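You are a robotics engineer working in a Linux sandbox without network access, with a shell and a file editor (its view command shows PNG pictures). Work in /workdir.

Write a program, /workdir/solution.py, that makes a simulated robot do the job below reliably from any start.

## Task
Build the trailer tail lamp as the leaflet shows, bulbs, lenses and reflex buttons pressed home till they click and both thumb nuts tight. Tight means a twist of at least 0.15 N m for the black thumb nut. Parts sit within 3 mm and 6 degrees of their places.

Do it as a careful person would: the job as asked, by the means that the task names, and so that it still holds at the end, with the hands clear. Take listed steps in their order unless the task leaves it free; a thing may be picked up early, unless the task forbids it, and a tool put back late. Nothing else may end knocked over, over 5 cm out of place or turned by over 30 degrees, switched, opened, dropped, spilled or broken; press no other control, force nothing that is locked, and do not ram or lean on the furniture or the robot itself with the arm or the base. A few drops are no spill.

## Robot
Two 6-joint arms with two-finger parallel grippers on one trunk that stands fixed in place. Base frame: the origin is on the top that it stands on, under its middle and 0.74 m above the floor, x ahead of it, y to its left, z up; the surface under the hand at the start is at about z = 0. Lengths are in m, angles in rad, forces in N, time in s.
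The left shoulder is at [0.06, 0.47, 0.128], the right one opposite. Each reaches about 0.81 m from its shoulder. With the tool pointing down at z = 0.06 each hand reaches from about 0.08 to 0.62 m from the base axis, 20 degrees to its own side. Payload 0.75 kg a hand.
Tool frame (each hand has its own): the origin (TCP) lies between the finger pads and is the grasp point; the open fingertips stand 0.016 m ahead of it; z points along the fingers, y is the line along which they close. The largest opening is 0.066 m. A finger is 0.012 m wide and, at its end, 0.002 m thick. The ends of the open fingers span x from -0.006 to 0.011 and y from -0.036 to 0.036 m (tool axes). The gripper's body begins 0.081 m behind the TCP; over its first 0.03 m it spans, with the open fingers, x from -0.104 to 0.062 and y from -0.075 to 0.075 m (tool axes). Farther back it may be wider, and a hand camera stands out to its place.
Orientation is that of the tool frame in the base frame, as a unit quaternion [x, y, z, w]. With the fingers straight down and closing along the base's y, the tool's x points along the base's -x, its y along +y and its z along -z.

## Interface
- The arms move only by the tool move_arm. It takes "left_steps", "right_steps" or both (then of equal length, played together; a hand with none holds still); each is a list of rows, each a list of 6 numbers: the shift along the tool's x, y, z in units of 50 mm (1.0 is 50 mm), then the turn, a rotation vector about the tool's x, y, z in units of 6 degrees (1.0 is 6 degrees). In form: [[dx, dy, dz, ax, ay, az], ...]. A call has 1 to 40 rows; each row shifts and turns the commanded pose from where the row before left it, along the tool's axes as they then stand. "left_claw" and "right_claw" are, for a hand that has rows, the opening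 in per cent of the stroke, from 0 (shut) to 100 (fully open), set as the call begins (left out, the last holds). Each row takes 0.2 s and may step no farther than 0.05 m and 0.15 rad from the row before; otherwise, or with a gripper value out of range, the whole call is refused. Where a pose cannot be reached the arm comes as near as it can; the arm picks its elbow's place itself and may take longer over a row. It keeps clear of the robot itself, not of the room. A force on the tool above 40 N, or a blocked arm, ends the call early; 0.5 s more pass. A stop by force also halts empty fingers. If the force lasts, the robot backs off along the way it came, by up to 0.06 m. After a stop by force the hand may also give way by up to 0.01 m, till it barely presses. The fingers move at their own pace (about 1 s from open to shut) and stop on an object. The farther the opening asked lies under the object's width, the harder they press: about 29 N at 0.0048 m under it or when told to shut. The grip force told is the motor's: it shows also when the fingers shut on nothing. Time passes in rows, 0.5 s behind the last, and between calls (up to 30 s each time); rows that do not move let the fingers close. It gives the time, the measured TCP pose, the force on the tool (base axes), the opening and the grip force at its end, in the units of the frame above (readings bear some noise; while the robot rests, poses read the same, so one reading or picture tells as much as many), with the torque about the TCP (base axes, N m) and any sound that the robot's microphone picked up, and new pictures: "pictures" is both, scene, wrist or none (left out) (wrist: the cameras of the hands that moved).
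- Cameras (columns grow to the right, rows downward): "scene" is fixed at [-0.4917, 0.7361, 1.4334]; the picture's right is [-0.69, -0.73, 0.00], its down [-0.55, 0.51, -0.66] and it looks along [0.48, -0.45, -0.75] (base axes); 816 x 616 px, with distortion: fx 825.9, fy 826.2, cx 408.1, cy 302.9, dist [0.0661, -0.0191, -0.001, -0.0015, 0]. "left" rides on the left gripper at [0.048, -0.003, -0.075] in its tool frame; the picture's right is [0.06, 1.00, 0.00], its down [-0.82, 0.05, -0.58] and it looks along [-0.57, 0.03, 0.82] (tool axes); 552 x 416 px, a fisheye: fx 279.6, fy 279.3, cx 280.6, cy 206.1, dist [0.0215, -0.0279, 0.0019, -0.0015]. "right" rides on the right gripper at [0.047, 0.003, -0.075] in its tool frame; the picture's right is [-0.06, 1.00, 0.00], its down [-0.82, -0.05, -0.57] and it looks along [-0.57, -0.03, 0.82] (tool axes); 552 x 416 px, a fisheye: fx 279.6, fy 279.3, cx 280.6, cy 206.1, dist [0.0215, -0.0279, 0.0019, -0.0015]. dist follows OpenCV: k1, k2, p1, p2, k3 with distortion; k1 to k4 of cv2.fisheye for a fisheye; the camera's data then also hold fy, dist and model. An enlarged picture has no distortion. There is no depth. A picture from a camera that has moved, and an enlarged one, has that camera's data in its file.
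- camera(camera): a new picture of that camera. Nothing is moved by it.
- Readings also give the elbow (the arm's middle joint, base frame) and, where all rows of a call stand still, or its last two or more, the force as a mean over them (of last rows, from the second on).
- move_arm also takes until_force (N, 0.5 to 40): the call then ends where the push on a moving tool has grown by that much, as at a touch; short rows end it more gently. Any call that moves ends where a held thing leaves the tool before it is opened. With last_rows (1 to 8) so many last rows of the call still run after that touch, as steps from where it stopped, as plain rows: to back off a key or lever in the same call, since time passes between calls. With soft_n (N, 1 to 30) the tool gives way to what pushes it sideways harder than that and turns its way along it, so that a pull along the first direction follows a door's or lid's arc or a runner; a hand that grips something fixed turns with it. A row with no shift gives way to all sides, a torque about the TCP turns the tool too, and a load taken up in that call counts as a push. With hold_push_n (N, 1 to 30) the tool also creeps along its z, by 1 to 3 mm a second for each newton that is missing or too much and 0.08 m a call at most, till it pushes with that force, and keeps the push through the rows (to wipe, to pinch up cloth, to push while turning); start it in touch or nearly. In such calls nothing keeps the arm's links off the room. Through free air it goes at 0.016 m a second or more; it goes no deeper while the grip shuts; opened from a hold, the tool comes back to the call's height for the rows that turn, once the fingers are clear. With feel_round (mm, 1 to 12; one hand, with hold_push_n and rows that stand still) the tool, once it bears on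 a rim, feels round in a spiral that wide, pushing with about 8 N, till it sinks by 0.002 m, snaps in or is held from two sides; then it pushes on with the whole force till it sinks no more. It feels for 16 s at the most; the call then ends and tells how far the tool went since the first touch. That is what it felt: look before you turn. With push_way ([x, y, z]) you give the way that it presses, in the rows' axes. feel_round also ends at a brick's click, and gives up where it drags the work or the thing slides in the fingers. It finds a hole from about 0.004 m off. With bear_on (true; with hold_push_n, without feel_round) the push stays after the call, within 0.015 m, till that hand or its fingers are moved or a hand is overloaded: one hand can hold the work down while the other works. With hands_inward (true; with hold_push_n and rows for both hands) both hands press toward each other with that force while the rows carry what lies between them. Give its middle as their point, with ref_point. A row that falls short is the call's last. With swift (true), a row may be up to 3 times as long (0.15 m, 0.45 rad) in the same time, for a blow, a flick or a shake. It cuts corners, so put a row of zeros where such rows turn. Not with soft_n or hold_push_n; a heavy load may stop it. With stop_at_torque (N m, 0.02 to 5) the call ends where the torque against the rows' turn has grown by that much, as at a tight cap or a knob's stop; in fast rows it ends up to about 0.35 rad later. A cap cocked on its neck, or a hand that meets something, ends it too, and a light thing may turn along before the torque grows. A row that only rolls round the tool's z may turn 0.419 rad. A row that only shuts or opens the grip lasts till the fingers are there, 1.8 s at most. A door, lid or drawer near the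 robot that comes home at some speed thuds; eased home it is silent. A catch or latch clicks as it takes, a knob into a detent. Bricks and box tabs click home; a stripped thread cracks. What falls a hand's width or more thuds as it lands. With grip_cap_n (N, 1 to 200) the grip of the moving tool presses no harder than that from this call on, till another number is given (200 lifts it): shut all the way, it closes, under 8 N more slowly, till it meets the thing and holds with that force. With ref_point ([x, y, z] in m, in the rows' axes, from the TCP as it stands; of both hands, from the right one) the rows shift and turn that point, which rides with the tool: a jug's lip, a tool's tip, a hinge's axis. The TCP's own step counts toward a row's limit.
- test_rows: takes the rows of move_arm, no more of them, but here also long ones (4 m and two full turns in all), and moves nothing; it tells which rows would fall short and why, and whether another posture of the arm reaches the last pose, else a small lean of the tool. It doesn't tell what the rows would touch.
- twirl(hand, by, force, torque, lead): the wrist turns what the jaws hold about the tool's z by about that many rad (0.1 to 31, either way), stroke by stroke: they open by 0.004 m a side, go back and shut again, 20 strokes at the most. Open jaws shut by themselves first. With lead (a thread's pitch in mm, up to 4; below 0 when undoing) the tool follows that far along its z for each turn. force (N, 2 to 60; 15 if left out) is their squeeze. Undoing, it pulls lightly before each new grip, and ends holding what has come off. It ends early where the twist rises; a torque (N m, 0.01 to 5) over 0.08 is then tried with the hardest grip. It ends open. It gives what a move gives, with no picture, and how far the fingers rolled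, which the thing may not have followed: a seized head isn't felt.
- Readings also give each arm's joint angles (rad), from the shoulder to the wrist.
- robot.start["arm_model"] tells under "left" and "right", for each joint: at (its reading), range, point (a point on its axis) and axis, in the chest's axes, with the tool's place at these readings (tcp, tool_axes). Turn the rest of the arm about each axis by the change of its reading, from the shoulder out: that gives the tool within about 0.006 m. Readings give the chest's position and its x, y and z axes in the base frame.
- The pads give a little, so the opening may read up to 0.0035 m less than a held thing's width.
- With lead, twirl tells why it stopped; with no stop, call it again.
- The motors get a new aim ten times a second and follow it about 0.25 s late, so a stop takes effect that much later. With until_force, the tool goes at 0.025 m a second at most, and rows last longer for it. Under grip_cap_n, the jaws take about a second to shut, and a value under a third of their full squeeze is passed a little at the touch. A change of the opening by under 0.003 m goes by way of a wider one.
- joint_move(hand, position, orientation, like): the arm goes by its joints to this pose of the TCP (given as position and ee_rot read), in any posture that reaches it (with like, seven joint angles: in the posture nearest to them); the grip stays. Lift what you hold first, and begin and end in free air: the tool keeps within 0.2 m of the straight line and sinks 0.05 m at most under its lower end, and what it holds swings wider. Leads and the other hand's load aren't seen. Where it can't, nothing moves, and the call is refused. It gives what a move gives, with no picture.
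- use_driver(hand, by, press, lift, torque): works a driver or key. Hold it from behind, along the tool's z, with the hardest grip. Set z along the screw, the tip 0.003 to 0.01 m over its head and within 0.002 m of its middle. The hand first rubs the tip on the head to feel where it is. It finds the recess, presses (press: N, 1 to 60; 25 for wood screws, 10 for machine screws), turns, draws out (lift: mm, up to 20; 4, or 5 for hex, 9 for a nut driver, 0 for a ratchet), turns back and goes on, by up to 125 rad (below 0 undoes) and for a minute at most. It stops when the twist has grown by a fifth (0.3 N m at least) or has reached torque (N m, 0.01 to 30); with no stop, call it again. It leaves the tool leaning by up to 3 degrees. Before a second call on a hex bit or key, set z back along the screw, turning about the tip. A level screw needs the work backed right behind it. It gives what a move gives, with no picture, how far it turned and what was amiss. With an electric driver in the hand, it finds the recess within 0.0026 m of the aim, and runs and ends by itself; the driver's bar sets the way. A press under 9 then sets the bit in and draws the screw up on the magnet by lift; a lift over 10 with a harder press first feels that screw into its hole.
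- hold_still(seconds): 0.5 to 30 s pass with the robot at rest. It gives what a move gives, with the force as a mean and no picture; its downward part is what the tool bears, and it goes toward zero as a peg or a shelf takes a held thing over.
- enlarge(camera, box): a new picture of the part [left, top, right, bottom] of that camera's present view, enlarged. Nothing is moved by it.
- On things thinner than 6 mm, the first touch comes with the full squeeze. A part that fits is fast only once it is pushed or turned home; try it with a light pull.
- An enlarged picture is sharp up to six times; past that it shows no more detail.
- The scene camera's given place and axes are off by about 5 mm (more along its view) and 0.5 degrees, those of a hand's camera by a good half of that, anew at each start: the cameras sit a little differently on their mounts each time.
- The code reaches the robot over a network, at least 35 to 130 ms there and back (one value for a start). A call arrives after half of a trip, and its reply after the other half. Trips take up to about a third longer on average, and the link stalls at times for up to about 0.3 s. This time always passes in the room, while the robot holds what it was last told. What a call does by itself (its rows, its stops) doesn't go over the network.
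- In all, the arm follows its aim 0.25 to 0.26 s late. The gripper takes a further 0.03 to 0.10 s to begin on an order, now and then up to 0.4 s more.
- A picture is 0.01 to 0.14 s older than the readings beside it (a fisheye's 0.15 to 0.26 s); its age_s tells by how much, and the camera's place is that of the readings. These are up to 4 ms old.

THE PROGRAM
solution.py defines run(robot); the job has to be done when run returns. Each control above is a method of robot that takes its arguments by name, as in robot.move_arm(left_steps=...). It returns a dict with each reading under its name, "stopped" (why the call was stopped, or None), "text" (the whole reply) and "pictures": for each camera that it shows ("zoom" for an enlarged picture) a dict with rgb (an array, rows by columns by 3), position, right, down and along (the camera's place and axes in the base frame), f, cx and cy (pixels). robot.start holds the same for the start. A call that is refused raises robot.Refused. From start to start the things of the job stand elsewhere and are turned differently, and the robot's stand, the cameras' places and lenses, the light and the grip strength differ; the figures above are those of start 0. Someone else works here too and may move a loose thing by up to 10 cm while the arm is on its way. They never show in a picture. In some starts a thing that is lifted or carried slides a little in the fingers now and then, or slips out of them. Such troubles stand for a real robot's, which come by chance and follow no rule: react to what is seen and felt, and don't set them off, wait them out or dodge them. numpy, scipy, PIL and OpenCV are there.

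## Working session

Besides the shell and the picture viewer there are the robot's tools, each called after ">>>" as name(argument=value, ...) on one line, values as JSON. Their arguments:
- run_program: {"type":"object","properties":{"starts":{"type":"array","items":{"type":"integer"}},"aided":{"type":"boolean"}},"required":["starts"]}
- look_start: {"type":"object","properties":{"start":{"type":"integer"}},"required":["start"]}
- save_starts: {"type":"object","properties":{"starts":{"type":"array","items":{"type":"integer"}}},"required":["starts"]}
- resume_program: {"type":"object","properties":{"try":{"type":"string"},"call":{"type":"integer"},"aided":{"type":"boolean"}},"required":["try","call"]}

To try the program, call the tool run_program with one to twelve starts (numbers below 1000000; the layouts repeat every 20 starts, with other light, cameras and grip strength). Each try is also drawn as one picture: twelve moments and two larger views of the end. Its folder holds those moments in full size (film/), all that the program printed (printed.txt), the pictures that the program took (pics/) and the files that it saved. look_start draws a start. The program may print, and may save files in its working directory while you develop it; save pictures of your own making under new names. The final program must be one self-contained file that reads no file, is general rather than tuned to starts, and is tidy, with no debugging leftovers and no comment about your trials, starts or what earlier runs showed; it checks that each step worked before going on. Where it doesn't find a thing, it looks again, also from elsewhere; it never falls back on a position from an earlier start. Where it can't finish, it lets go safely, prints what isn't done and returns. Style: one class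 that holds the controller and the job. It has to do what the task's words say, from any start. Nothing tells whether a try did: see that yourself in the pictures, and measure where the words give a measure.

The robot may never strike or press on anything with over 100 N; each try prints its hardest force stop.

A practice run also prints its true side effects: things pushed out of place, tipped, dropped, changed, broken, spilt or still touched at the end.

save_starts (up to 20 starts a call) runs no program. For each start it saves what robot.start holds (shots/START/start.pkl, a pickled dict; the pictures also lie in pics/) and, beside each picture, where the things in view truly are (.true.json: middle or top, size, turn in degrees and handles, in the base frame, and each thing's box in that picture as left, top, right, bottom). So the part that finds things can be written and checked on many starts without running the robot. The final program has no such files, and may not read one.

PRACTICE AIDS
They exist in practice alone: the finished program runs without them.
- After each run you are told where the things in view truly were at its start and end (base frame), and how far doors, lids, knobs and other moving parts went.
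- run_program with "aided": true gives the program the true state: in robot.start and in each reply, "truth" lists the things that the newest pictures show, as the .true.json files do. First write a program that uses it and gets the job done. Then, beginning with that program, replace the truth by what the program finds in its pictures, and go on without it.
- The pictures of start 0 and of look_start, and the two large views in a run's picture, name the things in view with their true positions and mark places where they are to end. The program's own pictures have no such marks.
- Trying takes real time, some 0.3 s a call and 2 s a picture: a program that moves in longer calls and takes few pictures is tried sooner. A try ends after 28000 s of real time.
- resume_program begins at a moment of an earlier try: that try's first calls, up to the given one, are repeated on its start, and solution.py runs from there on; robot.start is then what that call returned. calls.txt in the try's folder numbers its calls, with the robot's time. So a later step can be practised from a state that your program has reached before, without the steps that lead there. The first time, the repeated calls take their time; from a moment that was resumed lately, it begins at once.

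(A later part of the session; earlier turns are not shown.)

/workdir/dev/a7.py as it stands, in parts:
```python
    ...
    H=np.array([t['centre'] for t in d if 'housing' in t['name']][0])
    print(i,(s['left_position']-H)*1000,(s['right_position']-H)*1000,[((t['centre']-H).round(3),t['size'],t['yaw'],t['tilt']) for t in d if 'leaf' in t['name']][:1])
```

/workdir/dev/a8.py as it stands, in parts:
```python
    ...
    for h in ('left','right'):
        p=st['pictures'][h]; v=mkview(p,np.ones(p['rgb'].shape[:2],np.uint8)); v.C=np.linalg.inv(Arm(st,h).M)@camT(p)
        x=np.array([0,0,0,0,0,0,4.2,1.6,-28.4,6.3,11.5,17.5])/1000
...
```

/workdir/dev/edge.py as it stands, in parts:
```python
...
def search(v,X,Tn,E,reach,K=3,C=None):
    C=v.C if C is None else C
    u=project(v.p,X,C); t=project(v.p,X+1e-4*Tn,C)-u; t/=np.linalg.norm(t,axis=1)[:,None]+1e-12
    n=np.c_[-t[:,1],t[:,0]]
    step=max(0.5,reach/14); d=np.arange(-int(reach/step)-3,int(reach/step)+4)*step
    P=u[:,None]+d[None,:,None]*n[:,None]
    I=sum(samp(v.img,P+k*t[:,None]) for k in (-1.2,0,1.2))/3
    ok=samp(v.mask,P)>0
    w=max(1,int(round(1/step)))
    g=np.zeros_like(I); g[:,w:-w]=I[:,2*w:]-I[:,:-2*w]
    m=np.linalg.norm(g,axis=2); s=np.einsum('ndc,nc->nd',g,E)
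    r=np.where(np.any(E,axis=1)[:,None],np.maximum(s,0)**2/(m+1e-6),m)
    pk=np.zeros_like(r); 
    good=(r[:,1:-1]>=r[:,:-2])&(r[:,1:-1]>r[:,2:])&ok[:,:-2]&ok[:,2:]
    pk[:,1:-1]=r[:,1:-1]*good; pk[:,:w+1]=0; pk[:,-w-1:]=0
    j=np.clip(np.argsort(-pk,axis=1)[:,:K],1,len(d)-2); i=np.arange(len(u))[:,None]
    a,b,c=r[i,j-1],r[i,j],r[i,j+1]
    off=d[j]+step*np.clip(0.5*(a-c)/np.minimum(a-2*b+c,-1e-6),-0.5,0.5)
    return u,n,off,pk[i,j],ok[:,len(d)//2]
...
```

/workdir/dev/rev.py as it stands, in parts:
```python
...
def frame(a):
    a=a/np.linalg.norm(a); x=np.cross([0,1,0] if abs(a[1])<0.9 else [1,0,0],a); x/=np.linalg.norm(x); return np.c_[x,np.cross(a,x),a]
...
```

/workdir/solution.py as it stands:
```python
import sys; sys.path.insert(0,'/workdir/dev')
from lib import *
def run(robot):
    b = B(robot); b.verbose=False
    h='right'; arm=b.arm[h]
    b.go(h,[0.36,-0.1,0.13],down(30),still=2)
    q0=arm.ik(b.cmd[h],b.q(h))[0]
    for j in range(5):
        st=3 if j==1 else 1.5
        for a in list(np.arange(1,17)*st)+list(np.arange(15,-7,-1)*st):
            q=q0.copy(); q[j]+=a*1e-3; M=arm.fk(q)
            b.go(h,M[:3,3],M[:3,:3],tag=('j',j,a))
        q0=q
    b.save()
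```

View /workdir/pics/a.jpg

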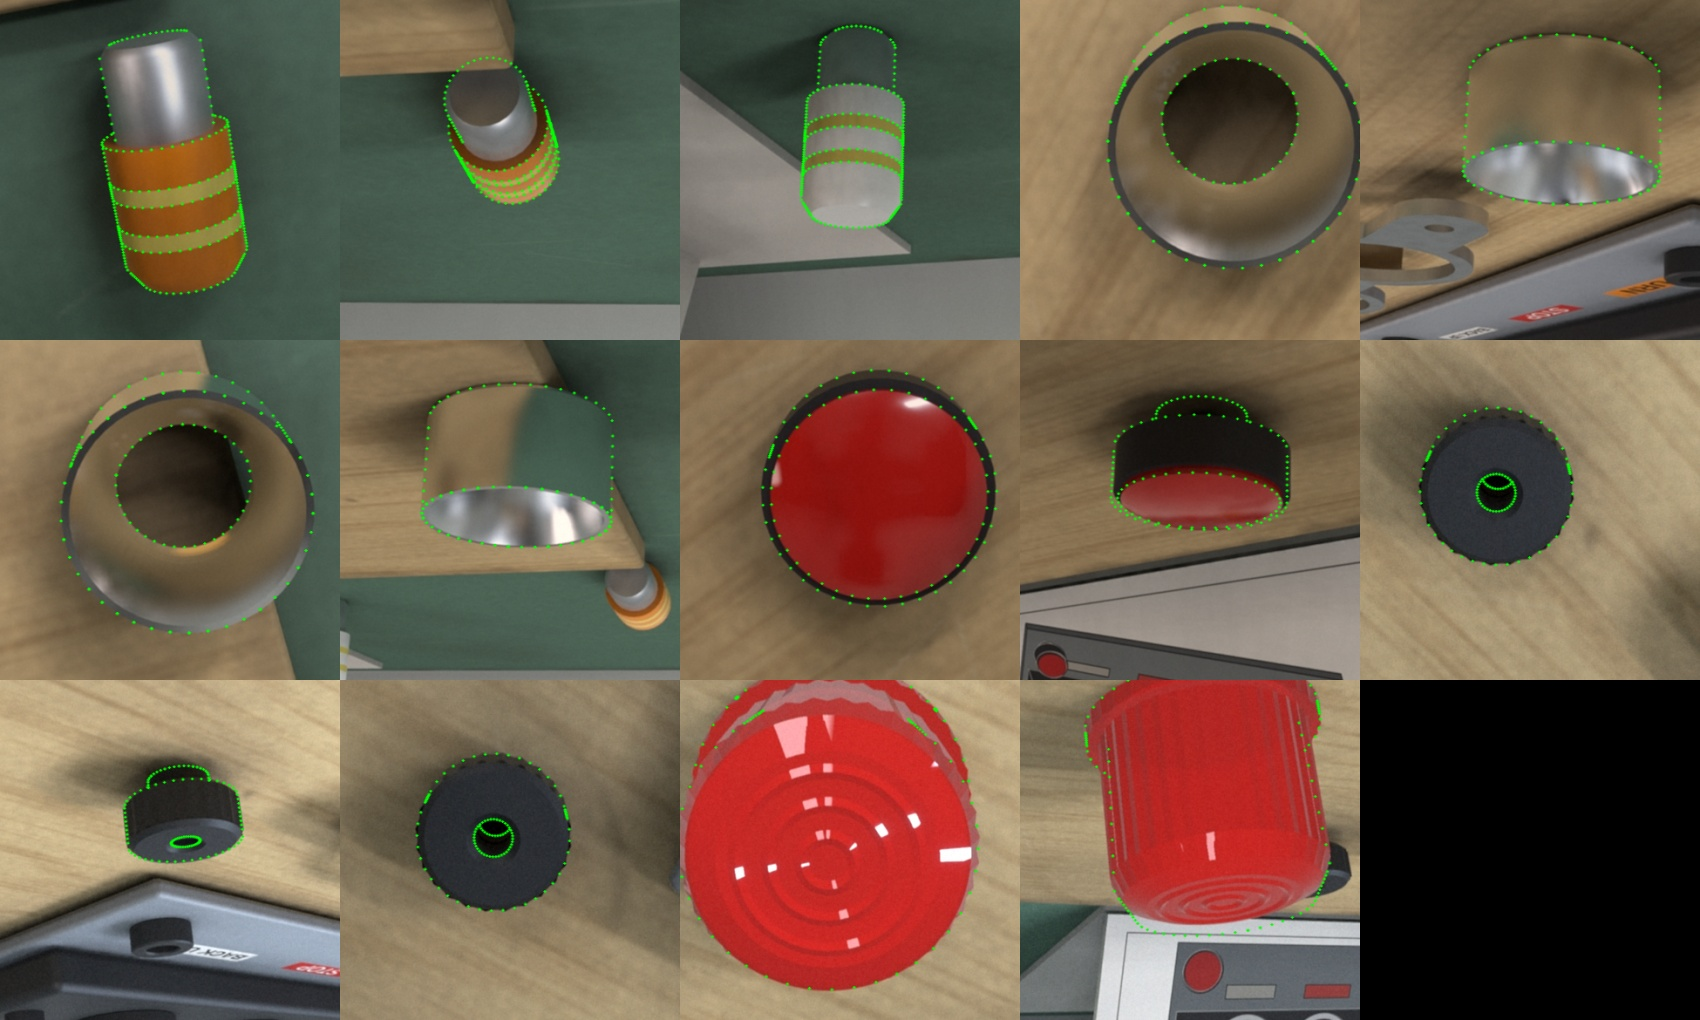

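```bash
mkdir -p /workdir/src; cd /workdir; cat > src/10_head.py <<'EOF'
"""Builds the trailer tail lamp.

Everything is measured with the two hand cameras. The work frame has its origin on the table under
the middle of the lamp housing, x from the labels toward the sockets and z up. A pose is a 4 x 4
matrix; a round part's pose has its origin in the middle of its foot and z along its axis.
"""
import itertools
from types import SimpleNamespace as Record

import cv2
import numpy as np
from scipy.spatial.transform import Rotation

UP = np.array([0.0, 0.0, 1.0])
JOINTS = [0, 1, 3, 4, 5, 6]  # the third of the seven readings is no joint

# The job board and the housing on it, as (x from, x to, half length in y, top).
BOARD = (-0.190, 0.140, 0.400, 0.009)
APRON = (-0.062, 0.062, 0.140, 0.0177)
BLOCK = (-0.008, 0.056, 0.135, 0.033)
SOCKETS = {"orange": (0.024, 0.072), "red": (0.024, 0.0), "white": (0.024, -0.072)}
STUDS = [(0.024, 0.120), (0.024, -0.120)]
SEATS = [(-0.040, 0.116), (-0.040, -0.116)]

COLOURS = {"grey": (125, 135, 150), "black": (45, 45, 50), "wood": (185, 160, 120),
           "mat": (75, 110, 90), "red": (190, 40, 45), "orange": (215, 125, 35),
           "white": (215, 215, 215), "hole": (15, 15, 15)}
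EOF
cat > src/20_math.py <<'EOF'


class LampBuilder:
    """The controller of the two arms, their eyes, and the job."""

    def __init__(self, robot):
        self.robot = robot
        self.reply = robot.start
        self.arms = [self.make_arm(name) for name in ("left", "right")]
        self.base = np.eye(4)  # the robot's base in the work frame
        self.things = []
        self.views = []
        self.leaflet = None

    # ------------------------------------------------------------------ geometry

    @staticmethod
    def pose(rotation=np.eye(3), place=(0.0, 0.0, 0.0)):
        result = np.eye(4)
        result[:3, :3], result[:3, 3] = rotation, place
        return result

    @staticmethod
    def turn(vector):
        return cv2.Rodrigues(np.asarray(vector, float))[0]

    @staticmethod
    def unit(vectors):
        vectors = np.asarray(vectors, float)
        return vectors / (np.linalg.norm(vectors, axis=-1, keepdims=True) + 1e-12)

    @staticmethod
    def apply(pose, points):
        return np.asarray(points) @ pose[:3, :3].T + pose[:3, 3]

    @staticmethod
    def difference(a, b):
        """The shift and the rotation vector that take pose b to pose a."""
        return np.r_[a[:3, 3] - b[:3, 3], Rotation.from_matrix(a[:3, :3] @ b[:3, :3].T).as_rotvec()]

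    def nudged(self, pose, step):
        return self.pose(self.turn(step[3:]) @ pose[:3, :3], pose[:3, 3] + step[:3])

    def shifted(self, pose, shift):
        return self.pose(pose[:3, :3], pose[:3, 3] + shift)

    def downward(self, place, yaw, lean=0.0):
        """A tool pose: the camera looks toward yaw, and the fingers lean that way from upright."""
        rotation = self.turn(yaw * UP) @ self.turn((0.0, np.pi - lean, 0.0))
        return self.pose(rotation, place)

    # ------------------------------------------------------------------ kinematics

    def make_arm(self, name):
        start = self.robot.start
        model, chest = start["arm_model"][name], np.array(start["chest position"])
        axes = Rotation.from_matrix(np.array(model["tool_axes"]).T).as_matrix()
        arm = Record(
            name=name, zero=np.array(model["at"])[JOINTS], limits=np.array(model["range"])[JOINTS],
            points=np.array(model["point"])[JOINTS] + chest,
            axes=self.unit(np.array(model["axis"])[JOINTS]),
            home=self.pose(axes, model["tcp"] + chest), error=np.zeros(22), spread=None,
            sightings=[], fingers=None, held=None, claw=100.0,
            lead=np.outer([1, -1], [0.003, 0.014, 0.006, 0.004, 0.005, 0.004]))
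        arm.q, arm.aim = arm.zero.copy(), arm.home.copy()
        arm.mount = np.linalg.inv(arm.home) @ self.told_camera(start["pictures"][name])
        return arm

    def chain(self, arm, q):
        """The tool pose in the base frame as the motors tell it, and its Jacobian."""
        link, points, axes = np.eye(4), np.zeros((6, 3)), np.zeros((6, 3))
        for i in range(6):
            points[i], axes[i] = self.apply(link, arm.points[i]), link[:3, :3] @ arm.axes[i]
            rotation = self.turn(arm.axes[i] * (q[i] - arm.zero[i]))
            link = link @ self.pose(rotation, arm.points[i] - rotation @ arm.points[i])
        tool = link @ arm.home
        return tool, np.vstack([np.cross(axes, tool[:3, 3] - points).T, axes.T])

    def bend(self, arm, q, error):
        """How far the links stand from their motors: offsets, and sag under the hand's weight."""
        tool, jacobian = self.chain(arm, q)
        lever = jacobian[2] - 0.12 * (jacobian[3] * tool[1, 2] - jacobian[4] * tool[0, 2])
        return error[:6] + np.r_[0.0, error[6:10], 0.0] * lever

    def stand(self, error):
        return self.base @ self.pose(self.turn(error[13:16]), error[10:13])

    def tool_at(self, arm, q=None, error=None):
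        """The true tool pose in the work frame."""
        q, error = arm.q if q is None else q, arm.error if error is None else error
        return self.stand(error) @ self.chain(arm, q + self.bend(arm, q, error))[0]

    def mount_of(self, arm, error=None):
        """The true pose of the hand's camera in the tool frame."""
        return self.nudged(arm.mount, (arm.error if error is None else error)[16:])

    def invert(self, arm, tool, q):
        """Joint angles near q for a tool pose in the base frame, or None."""
        for _ in range(25):
            now, jacobian = self.chain(arm, q)
            miss = self.difference(tool, now)
            if np.abs(miss).max() < 2e-6:
                return q
            step = np.linalg.solve(jacobian.T @ jacobian + 1e-7 * np.eye(6), jacobian.T @ miss)
            q = q + step * min(1.0, 0.5 / np.abs(step).max())
        return None

    def solve(self, arm, tool):
        """The motor angles that truly put the tool at a pose of the work frame, or None."""
        if self.stretch(arm, tool) > 0.597:
            return None
        tool = np.linalg.inv(self.stand(arm.error)) @ tool
        heading, roll = self.bearing(arm, tool)
        first_heading, first_roll = self.bearing(arm, arm.home)
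        q = arm.zero.copy()
        q[0] += (heading - first_heading) * np.sign(arm.axes[0, 2])
        q[5] += (roll - first_roll) * np.sign(arm.axes[5, 2])
        q = self.invert(arm, tool, q)
        if q is None:
            return None
        q = q - self.bend(arm, q, arm.error)
        inside = (q > arm.limits[:, 0] + 0.06).all() and (q < arm.limits[:, 1] - 0.06).all()
        return q if inside else None

    def bearing(self, arm, tool):
        """For a tool pose in the base frame: the arm's heading, and the tool's yaw from it."""
        way = tool[:3, 3] - 0.2 * tool[:3, 2] - arm.points[1]
        heading = np.arctan2(way[1], way[0])
        across = tool[:3, 1] - tool[2, 1] * (tool[:3, 2] - UP) / (tool[2, 2] - 1.0)
        return heading, (np.arctan2(-across[0], across[1]) - heading + np.pi) % (2 * np.pi) - np.pi

    def shoulder(self, arm):
        return self.apply(self.stand(arm.error), arm.points[1])

    def stretch(self, arm, tools):
        """The distance from shoulder to wrist; the arm is straight at 0.606 m."""
        return np.linalg.norm(tools[..., :3, 3] - 0.2 * tools[..., :3, 2] - self.shoulder(arm), axis=-1)

    def calibrate(self, arm):
        """Fits joint offsets, sag, stand and camera mount to all that the camera has measured."""
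        usual = np.r_[0.0 * np.ones(6), 0.003, 0.012, 0.0, 0.005, np.zeros(12)]
        scatter = np.r_[[0.01] * 3, [0.04] * 3, 0.005, 0.008, 0.02, 0.02,
                        0.03, 0.03, 0.003, 0.006, 0.006, 0.1, [0.004] * 3, [0.006] * 3]

        def misses(error, sighting):
            camera = self.mount_of(arm, error)
            if sighting.q is not None:
                camera = self.tool_at(arm, sighting.q, error) @ camera
            return sighting.root @ self.difference(camera, sighting.camera)

        for again in (False, True, True):
            normal, pull = np.diag(scatter ** -2), (usual - arm.error) / scatter ** 2
            for sighting in arm.sightings:
                miss = misses(arm.error, sighting)
                if sighting.slope is None or np.abs(arm.error - sighting.taken_at).max() > 0.01:
                    sighting.taken_at = arm.error
                    sighting.slope = np.array([misses(arm.error + 1e-6 * e, sighting) - miss
                                               for e in np.eye(22)]).T / 1e-6
                weight = 1.0 / (1.0 + again * miss @ miss / 12.0)
                normal += weight * sighting.slope.T @ sighting.slope
                pull -= weight * sighting.slope.T @ miss
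            arm.spread = np.linalg.inv(normal)
            arm.error = arm.error + arm.spread @ pull

    def doubt(self, arm, q):
        """The covariance of the camera's pose that the calibration leaves at these angles."""
        def camera(error):
            return self.tool_at(arm, q, error) @ self.mount_of(arm, error)
        middle = camera(arm.error)
        slope = np.array([self.difference(camera(arm.error + 1e-6 * e), middle) for e in np.eye(22)]) / 1e-6
        return slope.T @ arm.spread @ slope + np.diag([0.0005 ** 2] * 3 + [0.0015 ** 2] * 3)
EOF
cat > src/30_motion.py <<'EOF'

    # ------------------------------------------------------------------ motion

    def read(self, reply):
        self.reply = reply
        for arm in self.arms:
            q = np.array(reply[arm.name + "_joint angles"])[JOINTS]
            tool, jacobian = self.chain(arm, q)
            slope, miss = jacobian[:3], reply[arm.name + "_position"] - tool[:3, 3]
            arm.q = q + slope.T @ np.linalg.solve(slope @ slope.T + 0.01 * np.eye(3), miss)

    def opening(self, arm):
        return self.reply[arm.name + "_opening"]

    def play(self, arm, aims, claw=None, **options):
        """Sends the arm through aims in the base frame, a row each. Tells if it ran to the end."""
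        rows = []
        for aim in aims:
            step = np.linalg.inv(arm.aim) @ aim
            spin = Rotation.from_matrix(step[:3, :3]).as_rotvec(degrees=True)
            rows.append([float(value) for value in np.r_[step[:3, 3] / 0.05, spin / 6.0]])
            arm.aim = aim
        if claw is not None:
            arm.claw = options[arm.name + "_claw"] = float(np.clip(claw, 0.0, 100.0))
        for first in range(0, len(rows), 40):
            options[arm.name + "_steps"] = rows[first:first + 40]
            self.read(self.robot.move_arm(pictures="none", **options))
            whole = not self.reply["stopped"] and "out of reach" not in self.reply["text"]
            if not whole or "hold_push_n" in options:
                arm.aim = self.chain(arm, arm.q)[0]
                return whole
        return True

    def line(self, start, end, pace):
        """Poses along a straight way, at most pace apart."""
        step = self.difference(end, start)
        count = int(max(np.linalg.norm(step[:3]) / pace, np.linalg.norm(step[3:]) / 0.13)) + 1
        return [self.nudged(start, step * (i + 1) / count) for i in range(count)]

    def arc(self, arm, start, end, pace):
        """Poses along a way round the arm's shoulder, on which the wrist does not wind up."""
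        def polar(tool):
            way = tool[:3, 3] - arm.points[1]
            heading, roll = self.bearing(arm, tool)
            lean = self.turn(-heading * UP) @ tool[:3, :3] @ self.downward(UP, roll)[:3, :3].T
            return np.r_[np.hypot(*way[:2]), np.arctan2(way[1], way[0]), way[2], heading, roll,
                         Rotation.from_matrix(lean).as_rotvec()]

        def tool_from(p):
            place = arm.points[1] + (p[0] * np.cos(p[1]), p[0] * np.sin(p[1]), p[2])
            return self.pose(self.turn(p[3] * UP) @ self.turn(p[5:]) @ self.downward(UP, p[4])[:3, :3], place)

        first = polar(start)
        change = polar(end) - first
        length = np.linalg.norm((change[0], change[1] * max(first[0], first[0] + change[0]), change[2]))
        angle = abs(change[3] + change[4]) + np.linalg.norm(change[5:]) + 0.5 * abs(change[3])
        count = int(max(length / pace, angle / 0.135)) + 1
        return [tool_from(first + change * (i + 1) / count) for i in range(count)]

    def told(self, arm, tool):
        """The pose in the base frame that the motors tell when the tool is truly at this pose."""
        q = self.solve(arm, tool)
        return None if q is None else self.chain(arm, q)[0]

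    def swing(self, arm, tools, claw=None, pace=0.045):
        """A coarse move through free air by way of these tool poses."""
        aims = [arm.aim]
        for tool in tools:
            end = self.told(arm, tool)
            if end is not None:
                aims += self.arc(arm, aims[-1], end, pace)
        return self.play(arm, aims[1:] + aims[-1:], claw)

    def step_to(self, arm, q, pace=0.01, claw=None, **options):
        """A straight move to motor angles, each joint led by what its friction holds it back."""
        change = q - arm.q
        side = (change < 0).astype(int), np.arange(6)
        moving = np.abs(change) > 0.0012
        lead = np.where(moving, arm.lead[side], arm.lead.mean(axis=0))
        whole = self.play(arm, self.line(arm.aim, self.chain(arm, q + lead)[0], pace), claw, **options)
        return whole, side, moving

    def settle(self, arm, tool, within=0.0007, tries=8, point=(0.0, 0.0, 0.0), claw=None, pace=0.01):
        """Brings a point of the tool frame to where it is at this tool pose; returns the miss."""
        q = self.solve(arm, tool)
        if q is None:
            return np.inf
        for _ in range(tries):
            whole, side, moving = self.step_to(arm, q, pace, claw)
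            now = self.tool_at(arm)
            miss = self.apply(now, point) - self.apply(tool, point)
            if not whole or np.abs(miss).max() > 0.02:
                break
            arm.lead[side] += moving * 0.7 * np.clip(q - arm.q, -0.012, 0.012)
            if np.linalg.norm(miss * (1, 1, 0.6)) < within and np.abs(self.difference(now, tool)[3:]).max() < 0.03:
                break
        return np.linalg.norm(miss * (1, 1, 0.6))
EOF
cat > src/40_eyes.py <<'EOF'

    # ------------------------------------------------------------------ pictures

    def told_camera(self, picture):
        axes = np.array([picture["right"], picture["down"], picture["along"]]).T
        return self.pose(Rotation.from_matrix(axes).as_matrix(), picture["position"])

    @staticmethod
    def project(view, points, camera=None):
        camera = view.camera if camera is None else camera
        x, y, z = np.moveaxis((np.asarray(points) - camera[:3, 3]) @ camera[:3, :3], -1, 0)
        if view.dist is None:
            scale = 1.0 / np.maximum(z, 1e-4)
        else:
            radius = np.hypot(x, y) + 1e-12
            angle = np.minimum(np.arctan2(radius, z), 1.4)
            scale = angle * np.polyval(np.r_[view.dist[::-1], 1.0], angle ** 2) / radius
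        return np.stack([x * scale, y * scale], -1) * view.focus + view.middle

    def rays(self, view, pixels):
        """The directions, in the camera's frame, in which these pixels look."""
        flat = (np.asarray(pixels) - view.middle) / view.focus
        if view.dist is None:
            return self.unit(np.concatenate([flat, np.ones_like(flat[..., :1])], -1))
        angles = np.linspace(0.0, 1.4, 200)
        radii = angles * np.polyval(np.r_[view.dist[::-1], 1.0], angles ** 2)
        angle = np.interp(np.linalg.norm(flat, axis=-1), radii, angles)[..., None]
        return np.concatenate([self.unit(flat) * np.sin(angle), np.cos(angle)], -1)

    @staticmethod
    def sample(image, pixels):
        shape = pixels.shape[:-1]
        flat = np.clip(pixels, -9.0, 2000.0).astype(np.float32).reshape(shape[0], -1, 2)
        return cv2.remap(image, flat, None, cv2.INTER_LINEAR).reshape(shape + image.shape[2:])

    def view_of(self, arm, picture):
        view = Record(
            arm=arm, rgb=picture["rgb"], focus=np.array([picture["f"], picture.get("fy", picture["f"])]),
            middle=np.array([picture["cx"], picture["cy"]]), opening=self.opening(arm),
            dist=np.array(picture["dist"]) if picture.get("model") == "fisheye" else None)
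        q = self.invert(arm, self.told_camera(picture) @ np.linalg.inv(arm.mount), arm.q)
        view.q = arm.q if q is None else q
        view.camera = self.tool_at(arm, view.q) @ self.mount_of(arm)
        self.develop(view)
        return view

    def look(self, arm, at=None, radius=0.035):
        """A new picture: the whole view, or enlarged round a point of the work frame."""
        if at is None:
            view = self.view_of(arm, self.robot.camera(camera=arm.name)["pictures"][arm.name])
            arm.lens = view
            return view
        camera = self.tool_at(arm) @ self.mount_of(arm)
        size = np.array(arm.lens.rgb.shape[1::-1])
        half = np.clip(arm.lens.focus[0] * radius / np.linalg.norm(at - camera[:3, 3]), 40.0, 170.0)
        middle = np.clip(self.project(arm.lens, at, camera), half, size - half)
        box = [int(value) for value in np.r_[middle - half, middle + half]]
        return self.view_of(arm, self.robot.enlarge(camera=arm.name, box=box)["pictures"]["zoom"])

    def finger_edges(self, opening, side):
        """One finger's outline in the tool frame: inner edge, tip, outer edge."""
        corners = np.array([(-24.1, 6.3, -50.0), (-1.7, 0.0, 16.0), (8.5, 0.0, 16.0),
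                            (8.5, 1.6, 16.0), (15.8, 17.5, -20.0)]) / 1000.0
        return (corners + (0.0, opening / 2, 0.0)) * (1, side, 1)

    def develop(self, view):
        """Adds the mask of what the fingers leave free, and the picture with its colours evened."""
        height, width = view.rgb.shape[:2]
        grid = np.stack(np.meshgrid(np.arange(0.5, width, 2), np.arange(0.5, height, 2)), -1)
        mount, rays = self.mount_of(view.arm), self.rays(view, grid)
        inside = rays[..., 2] > (0.56 if view.dist is not None else 0.0)
        rays, free = rays @ mount[:3, :3].T, inside.copy()
        for side in (1, -1):
            corners = self.finger_edges(view.opening, side) - mount[:3, 3]
            beyond = [side * rays @ self.unit(np.cross(corners[i + 1], corners[i])) > -0.012 for i in (0, 1, 3)]
            free &= ~(beyond[0] & ((beyond[1] & beyond[2]) | (rays[..., 0] < -0.64 * rays[..., 2])))
        free &= rays[..., 2] > 0.25
        view.free, view.inside = (cv2.resize(mask.astype(np.float32), (width, height)) for mask in (free, inside))
        pixels = view.rgb[::2, ::2][free].astype(np.float32) + 1.0
        red, green, blue = pixels.T
        wood = (red > green * 1.04) & (red < green * 1.35) & (blue < green * 0.9) & (blue > green * 0.55)
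        mat = (green > red * 1.15) & (green > blue * 1.04) & (green > 40)
        ground, name = (wood, "wood") if wood.sum() > 0.15 * mat.sum() else (mat, "mat")
        gain = 1.0
        if ground.sum() > 0.02 * len(pixels):
            lit = pixels[ground]
            gain = COLOURS[name] / np.median(lit[lit[:, 1] >= np.percentile(lit[:, 1], 40)], axis=0)
        view.image = cv2.GaussianBlur((view.rgb * gain).astype(np.float32), (0, 0), 0.7)

    # ------------------------------------------------------------------ fitting outlines

    def profiles(self, view, points, tangents, reach):
        """Pixels on lines across an outline, the lines' directions and the steps along them."""
        pixels = self.project(view, points)
        along = self.unit(self.project(view, points + 1e-4 * tangents) - pixels)
        across = along[:, ::-1] * (-1, 1)
        step = max(0.5, reach / 14)
        offsets = np.arange(-int(reach / step) - 4, int(reach / step) + 5) * step
        lines = pixels[:, None] + offsets[:, None] * across[:, None]
        colours = sum(self.sample(view.image, lines + k * along[:, None]) for k in (-1.3, 0.0, 1.3)) / 3
        span = max(1, round(1 / step))
        slopes = np.zeros_like(colours)
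        slopes[:, span:-span] = colours[:, 2 * span:] - colours[:, :-2 * span]
        return Record(pixels=pixels, across=across, offsets=offsets, step=step, lines=lines, slopes=slopes)

    @staticmethod
    def peaks(profiles, response, valid):
        """The offsets and strengths of the three strongest edges on each line."""
        tops = np.zeros_like(response)
        tops[:, 1:-1] = response[:, 1:-1] * ((response[:, 1:-1] >= response[:, :-2]) & valid[:, :-2]
                                             & (response[:, 1:-1] > response[:, 2:]) & valid[:, 2:])
        tops[:, :3] = tops[:, -3:] = 0.0
        rows = np.arange(len(tops))[:, None]
        best = np.clip(np.argsort(-tops, axis=1)[:, :3], 1, tops.shape[1] - 2)
        a, b, c = response[rows, best - 1], response[rows, best], response[rows, best + 1]
        fine = np.clip(0.5 * (a - c) / np.minimum(a - 2 * b + c, -1e-6), -0.5, 0.5)
        return profiles.offsets[best] + profiles.step * fine, tops[rows, best]

    @staticmethod
    def match(offsets, strengths, expected, width):
        """Each line's likely edge near the expected offset, and the belief in it."""
        weights = (np.minimum(strengths / 8.0, 6.0) ** 2 * (strengths > 4.0)
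                   * np.exp(-0.5 * ((offsets - expected[:, None]) / width) ** 2))
        total = weights.sum(axis=1)
        return (weights * offsets).sum(axis=1) / (total + 1e-12), total / (total + 0.5)

    def pixel_slopes(self, view, points, profiles, pivot):
        """How far each point moves across its outline as the points shift, and turn about a pivot."""
        shifts = np.stack([((self.project(view, points + 1e-5 * e) - profiles.pixels) * profiles.across).sum(1)
                           for e in np.eye(3)], 1) / 1e-5
        return np.hstack([shifts, np.cross(points - pivot, shifts)])

    def track(self, view, outline, reaches, doubt, mask):
        """Moves the view's camera till a known outline lies on the picture's edges."""
        first, prior = view.camera, np.linalg.inv(doubt)
        for reach in reaches:
            points, tangents, contrasts = outline(view.camera[:3, 3])
            profiles = self.profiles(view, points, tangents, reach)
            valid = self.sample(mask, profiles.lines) > 0.99
            seen = valid[:, valid.shape[1] // 2]
            response = np.maximum(np.einsum("ndc,nc->nd", profiles.slopes, contrasts), 0.0) ** 2
            response /= np.linalg.norm(profiles.slopes, axis=2) + 1e-6
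            offsets, strengths = self.peaks(profiles, response, valid)
            slopes = -self.pixel_slopes(view, points, profiles, view.camera[:3, 3])
            step, moved = np.zeros(6), self.difference(view.camera, first)
            for width in reach * np.array([0.6, 0.4, 0.3, 0.2]):
                edges, beliefs = self.match(offsets, strengths, slopes @ step, width)
                weights = beliefs * seen / (2 * width) ** 2
                information = slopes.T @ (weights[:, None] * slopes)
                step = np.linalg.solve(information + prior, slopes.T @ (weights * edges) - prior @ moved)
            view.camera = self.nudged(view.camera, step)
        count = (beliefs * seen).sum()
        return Record(share=count / max(seen.sum(), 1), count=count, information=information)

    def add_sighting(self, arm, q, camera, information, floor):
        spread = np.linalg.inv(information + 1e-3 * np.eye(6)) * 4 + np.diag(np.repeat(floor, 3) ** 2)
        root = np.linalg.cholesky(np.linalg.inv(spread)).T
        arm.sightings.append(Record(q=q, camera=camera, root=root, slope=None))
        self.calibrate(arm)

    def contrast(self, left, right):
        return self.unit(np.subtract(COLOURS[right], COLOURS[left]))

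    def housing_outline(self, eye):
        """The edges of housing and board that show from a place, with their colour steps."""
        pieces = []

        def add(points, tangents, inner, outer):
            pieces.append(np.hstack(np.broadcast_arrays(points, tangents, self.contrast(inner, outer))))

        def box(x0, x1, y0, y1, z, inner, outer, spacing, rounding=0.0, sides=range(4)):
            corners = np.array([(x0, y0, z), (x1, y0, z), (x1, y1, z), (x0, y1, z)])
            for side in sides:
                a, b = corners[side], corners[(side + 1) % 4]
                along = self.unit(b - a)
                out = np.array([along[1], -along[0], 0.0])
                points = np.linspace(a, b, int(np.linalg.norm(b - a) / spacing) + 2)[1:-1]
                if rounding:
                    if (eye - a) @ out > 0:
                        continue
                    points = points - rounding * (out + UP)
                    points += rounding * self.unit(np.cross(along, eye - points))
                add(points, along, inner, outer)

        def ring(middle, radius, inner, outer, far):
            angles = np.arange(24) * np.pi / 12
            out = np.c_[np.cos(angles), np.sin(angles), np.zeros(24)]
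            out = out[far * out @ (eye - middle) < -0.002]
            add(middle + radius * out, np.cross(UP, out), inner, outer)

        filled = {thing.slot for thing in self.things}
        for colour, (x, y) in SOCKETS.items():
            box(-0.0297, -0.0181, y - 0.0221, y + 0.0221, APRON[3], colour, "grey", 0.0025)
            if ("bowl", colour) not in filled:
                ring(np.array([x, y, 0.0477]), 0.0103, colour, "black", 1)
                ring(np.array([x, y, 0.0477]), 0.0075, "hole", colour, -1)
        for number, (x, y) in enumerate(SEATS):
            if ("button", number) not in filled:
                ring(np.array([x, y, 0.024]), 0.0101, "black", "grey", 1)
        box(-0.0642, 0.062, -0.1419, 0.1419, APRON[3], "grey", "wood", 0.007, 0.0051, [3])
        box(-0.0642, -0.019, -0.1419, 0.1419, APRON[3], "grey", "wood", 0.004, 0.0051, [0, 2])
        box(-0.0089, 0.0572, -0.1361, 0.1361, 0.0326, "black", "wood", 0.007, 0.0032, [1])
        box(-0.0089, 0.0572, -0.1361, 0.1361, 0.0326, "black", "grey", 0.007, 0.0032, [3])
        box(BOARD[0], BOARD[1], -BOARD[2], BOARD[2], BOARD[3], "wood", "mat", 0.011, 0.001)
        return np.split(np.vstack(pieces), 3, axis=1)

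    def sight_housing(self, view):
        """Measures the view's camera against housing and board, and recalibrates the arm with it."""
        arm, first = view.arm, view.camera
        doubt = self.doubt(arm, view.q)
        widest = 3.0 * view.focus[0] * (np.sqrt(np.diag(doubt)[:3].max()) / first[2, 3]
                                        + np.sqrt(np.diag(doubt)[3:].max()))
        finest = 2.5 if view.dist is not None else 4.0
        reaches = [reach for reach in (30, 30, 20, 12, 8, 5) if finest < reach < 1.5 * widest] + [finest] * 2
        fit = self.track(view, self.housing_outline, reaches, 4 * doubt, view.free)
        good = fit.share > 0.7 and fit.count > 40
        if good:
            self.add_sighting(arm, view.q, view.camera, fit.information, (0.0003, 0.001))
        view.camera = self.tool_at(arm, view.q) @ self.mount_of(arm)
        return good

    def sight_fingers(self, view):
        """Measures how the camera sits on the hand, from a picture of the fully open fingers."""
        def outline(eye):
            pieces = []
            for side in (1, -1):
                corners = self.finger_edges(0.066, side)
                for i, count in ((0, 30), (1, 14), (3, 30)):
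                    points = np.linspace(corners[i], corners[i + 1], count + 2)[1:-1]
                    along = self.unit(corners[i + 1] - corners[i])
                    pieces.append(np.hstack(np.broadcast_arrays(points, along, side * self.unit(np.ones(3)))))
            return np.split(np.vstack(pieces), 3, axis=1)

        arm, camera = view.arm, view.camera
        view.camera = self.mount_of(arm)
        doubt = np.diag([0.004 ** 2] * 3 + [0.003 ** 2] * 3)
        fit = self.track(view, outline, (50, 40, 30, 20, 12, 8, 5, 3, 3), doubt, view.inside)
        measured, view.camera = view.camera, camera
        if fit.share > 0.85:
            self.add_sighting(arm, None, measured, fit.information, (0.0001, 0.002))
        return fit.share > 0.85

    def from_above(self, view, image, xs, ys, z):
        """An image of the view, drawn as seen from above on a level; rows go with x, columns with y."""
        pixels = self.project(view, np.stack(np.broadcast_arrays(xs[:, None], ys, z), -1))
        return self.sample(image, pixels), self.sample(view.free, pixels)

    def spot_housing(self, view):
        """The housing's likely pose in the frame that the view's camera is given in."""
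        cell, best = 0.005, (0.0, None)
        xs, ys = np.arange(-0.2, 0.9, cell), np.arange(-0.6, 0.6, cell)
        colours, free = self.from_above(view, view.image, xs, ys, 0.02)
        red, green, blue = np.moveaxis(colours + 8.0, -1, 0)
        warm = np.clip(((red - blue) / green - 0.17) / 0.12, -1, 1)
        cold = (warm < 0) * (green < 1.15 * red + 10)
        features = (np.dstack([warm, cold * np.clip((green - 95) / 25, -1, 1)]) * free[..., None]).astype(np.float32)
        grid = np.stack(np.meshgrid(*[np.arange(-36, 37) * cell] * 2, indexing="ij"), -1)
        for yaw in np.radians(np.arange(-180, 180, 6)):
            x, y = np.moveaxis(grid @ self.turn(yaw * UP)[:2, :2], -1, 0)
            inner = (np.abs(x) < APRON[1]) & (np.abs(y) < APRON[2])
            outer = (np.abs(x) < APRON[1] + 0.03) & (np.abs(y) < APRON[2] + 0.03)
            template = np.dstack([outer - 2.0 * inner, inner * np.sign(BLOCK[0] - x)]).astype(np.float32)
            scores = cv2.matchTemplate(features, template, cv2.TM_CCORR) / np.abs(template).sum()
            _, score, _, (column, row) = cv2.minMaxLoc(scores)
            if score > best[0]:
                best = score, self.pose(self.turn(yaw * UP), (xs[row + 36], ys[column + 36], 0.0))
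        return best
EOF
cat > src/70_job.py <<'EOF'

    # ------------------------------------------------------------------ getting to know the work

    def side(self, arm):
        return np.sign(arm.points[0, 1])

    def reachable(self, arm, tool):
        """The pose, drawn toward the arm's shoulder as far as it takes to be in easy reach."""
        inward = self.unit((self.shoulder(arm) - tool[:3, 3]) * (1, 1, 0))
        while self.stretch(arm, tool) > 0.575:
            tool = self.shifted(tool, 0.01 * inward)
        return tool

    def park(self, arm):
        place = self.apply(self.base, (0.30, 0.47 * self.side(arm), 0.2))
        self.swing(arm, [self.downward(place, 0.0)])

    def find_housing(self):
        """Sets up the work frame from a first good picture of the housing."""
        for x, y in ((0.3, 0.1), (0.22, 0.1), (0.38, 0.12), (0.22, 0.25)):
            for arm in self.arms:
                self.base = np.eye(4)
                self.park(self.other(arm))
                self.swing(arm, [self.reachable(arm, self.downward((x, y * self.side(arm), 0.23), 0.0))], 100)
                view = self.look(arm)
                score, housing = self.spot_housing(view)
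                if score > 0.3:
                    self.base = np.linalg.inv(housing)
                    view.camera = self.base @ view.camera
                    self.calibrate(arm)
                    if self.sight_housing(view):
                        self.views.append(view)
                        return arm
        return None

    def other(self, arm):
        return self.arms[arm is self.arms[0]]

    def tour(self, arm, stops):
        """Takes whole pictures from these (x, y, z, yaw, lean), with y and yaw for the left arm."""
        side = self.side(arm)
        for x, y, z, yaw, lean in stops:
            tool = self.reachable(arm, self.downward((x, y * side, z), np.radians(yaw) * side, np.radians(lean)))
            if self.solve(arm, tool) is None:
                continue
            self.swing(arm, [tool], 100)
            view = self.look(arm)
            view.sighted = self.sight_housing(view)
            self.views.append(view)
            if not any(sighting.q is None for sighting in arm.sightings) and y > 0.2:
                self.sight_fingers(self.look(arm, self.apply(self.tool_at(arm), (0.0, 0.0, 0.005)), 0.043))

    def get_bearings(self):
        first = self.find_housing()
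        stops = [(-0.03, 0.05, 0.19, 0, 0), (0.02, 0.13, 0.15, -90, 0), (-0.12, 0.06, 0.15, -25, 5),
                 (-0.17, 0.08, 0.19, -10, -10), (-0.15, 0.25, 0.19, 5, -10), (-0.04, 0.24, 0.18, -10, -10),
                 (0.09, 0.14, 0.19, -20, 0), (0.13, 0.29, 0.19, 0, 0), (0.06, 0.40, 0.18, 10, -5),
                 (-0.05, 0.39, 0.18, 50, -10), (0.02, 0.30, 0.17, -130, -5)]
        for arm in (first, self.other(first)):
            self.calibrate(arm)
            self.tour(arm, stops)
            self.park(arm)
EOF
cat > src/90_tail.py <<'EOF'


def run(robot):
    LampBuilder(robot).run()
EOF
cat > dev/harness.py <<'EOF'
import sys,time,pickle,copy,os
import numpy as np, cv2
cv2.setNumThreads(1)
np.set_printoptions(linewidth=200,suppress=True,precision=2)
class Rec:
    "records every call and reply, so that a try can be replayed offline"
    def __init__(s,robot): s.r=robot; s.start=robot.start; s.Refused=robot.Refused; s.calls=[]; s.f=open('calls.pkl','wb'); pickle.dump(robot.start,s.f)
    def __getattr__(s,name):
        def call(**kw):
            try: r=getattr(s.r,name)(**kw)
            except s.Refused as e:
                pickle.dump((name,kw,str(e)),s.f); s.calls.append(name); raise
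            k=dict(r); k['pictures']={a:{**p,'rgb':cv2.imencode('.png',p['rgb'])[1]} for a,p in (r.get('pictures') or {}).items()}
            pickle.dump((name,kw,k),s.f); s.f.flush(); s.calls.append(name); return r
        return call
class Done(BaseException): pass
class Replay:
    class Refused(Exception): pass
    def __init__(s,run,stop=None): s.f=open(run+'/calls.pkl','rb'); s.start=pickle.load(s.f); s.calls=[]; s.stop=stop
    def next(s):
        if s.stop is not None and len(s.calls)>=s.stop: raise Done
        try: n,kw,r=pickle.load(s.f)
        except EOFError: raise Done
        s.calls.append(n)
        if not isinstance(r,str):
            for p in r['pictures'].values(): p['rgb']=cv2.imdecode(p['rgb'],1)
        return n,kw,r
    def __getattr__(s,name):
        def call(**kw):
            n,k,r=s.next()
            if n!=name: print('replay diverged at',len(s.calls),n,name); raise Done
            if isinstance(r,str): raise s.Refused(r)
            return r
        return call
EOF
cat > mk.sh <<'EOF'
#!/bin/bash
# mk.sh [experiment.py]: builds dev/lamp.py; with an experiment, solution.py = lamp + experiment
cd /workdir; cat src/*.py > dev/lamp.py
if [ -n "$1" ]; then (echo "import os; os.environ['OPENBLAS_NUM_THREADS']='1'"; cat dev/lamp.py; echo "import sys; sys.path.insert(0,'/workdir/dev')"; echo "from harness import *"; cat $1) > solution.py; fi
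python3 -m py_compile dev/lamp.py solution.py
EOF
chmod +x mk.sh; mkdir -p exp; cat > exp/e1.py <<'EOF'
def run(robot):
    t0=time.time()
    b=LampBuilder(Rec(robot)); b.get_bearings()
    print('base',b.base[:3,3],'calls',len(b.robot.calls),'real %.0f cpu %.0f'%(time.time()-t0,time.process_time()))
    print(''.join(str(int(getattr(v,'sighted',2))) for v in b.views))
    for a in b.arms: print(a.name,len(a.sightings),a.error*1000)
EOF
./mk.sh exp/e1.py; cat > dev/t1.py <<'EOF'
import sys,json; sys.path.insert(0,'/workdir/dev')
from harness import *; from lamp import *
for i in range(20):
    st=pickle.load(open(f'shots/{i}/start.pkl','rb')); d=json.load(open(f'shots/{i}/pics/000_scene.true.json'))['things']
    H=np.array([t['centre'] for t in d if 'housing' in t['name']][0]); o=[]
    for k in (0,1):
        b=LampBuilder(Record(start=st)); arm=b.arms[k]; v=b.view_of(arm,st['pictures'][arm.name]); sc,P=b.spot_housing(v)
        b.base=np.linalg.inv(P); v.camera=b.base@v.camera; b.calibrate(arm); g=b.sight_housing(v)
        o.append('%.2f %s %4.0f %s'%(sc,(P[:2,3]-H[:2])*1000,np.degrees(np.arctan2(P[1,0],P[0,0])),g))
    print(i,*o)
EOF
time python3 dev/t1.py
```

```text
0 0.42 [-10.  30.]    0 True 0.44 [  5. -10.]   -6 True
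1 0.51 [  0. -15.]    0 True 0.47 [-25.  15.]    0 True
2 0.49 [ 0. 30.]    0 True 0.27 [ -5. -10.]    6 True
3 0.34 [ 10. -10.]    0 True 0.32 [10. -5.]    0 True
4 0.44 [-20. -10.]    0 True 0.26 [ 10. -15.]   -6 True
5 0.31 [185. -90.] -168 False 0.28 [185. 120.] -180 False
6 0.22 [205.   0.] -180 False 0.24 [ 140. -435.]  162 False
7 0.56 [0. 0.]   -6 True 0.46 [ 5. 15.]    0 True
8 0.40 [-15. -10.]    0 True 0.21 [-10.  15.]    6 True
9 0.37 [-10. -10.]    0 True 0.37 [-5.  5.]    6 True
10 0.54 [  5. -10.]    0 True 0.47 [10. 15.]    0 True
11 0.57 [5. 5.]    0 True 0.50 [ 0. 10.]    0 True
12 0.52 [ -5. -10.]    0 True 0.39 [-15.  20.]    0 True
13 0.25 [180. -55.] -180 False 0.24 [175. 120.] -180 False
14 0.53 [0. 5.]    0 True 0.53 [5. 0.]    0 True
15 0.36 [-15.  10.]    0 True 0.27 [-10.   0.]    0 False
16 0.34 [  5. -20.]    0 True 0.28 [185.  75.]  174 False
17 0.26 [ 185. -130.] -180 False 0.39 [155.  75.]  168 False
18 0.43 [-25. -15.]   -6 True 0.46 [ 0. 10.]   -6 True
19 0.21 [195. 200.] -180 False 0.26 [ 120. -325.] -180 False
real	0m11.534s
user	0m11.325s
sys	0m0.087s
```

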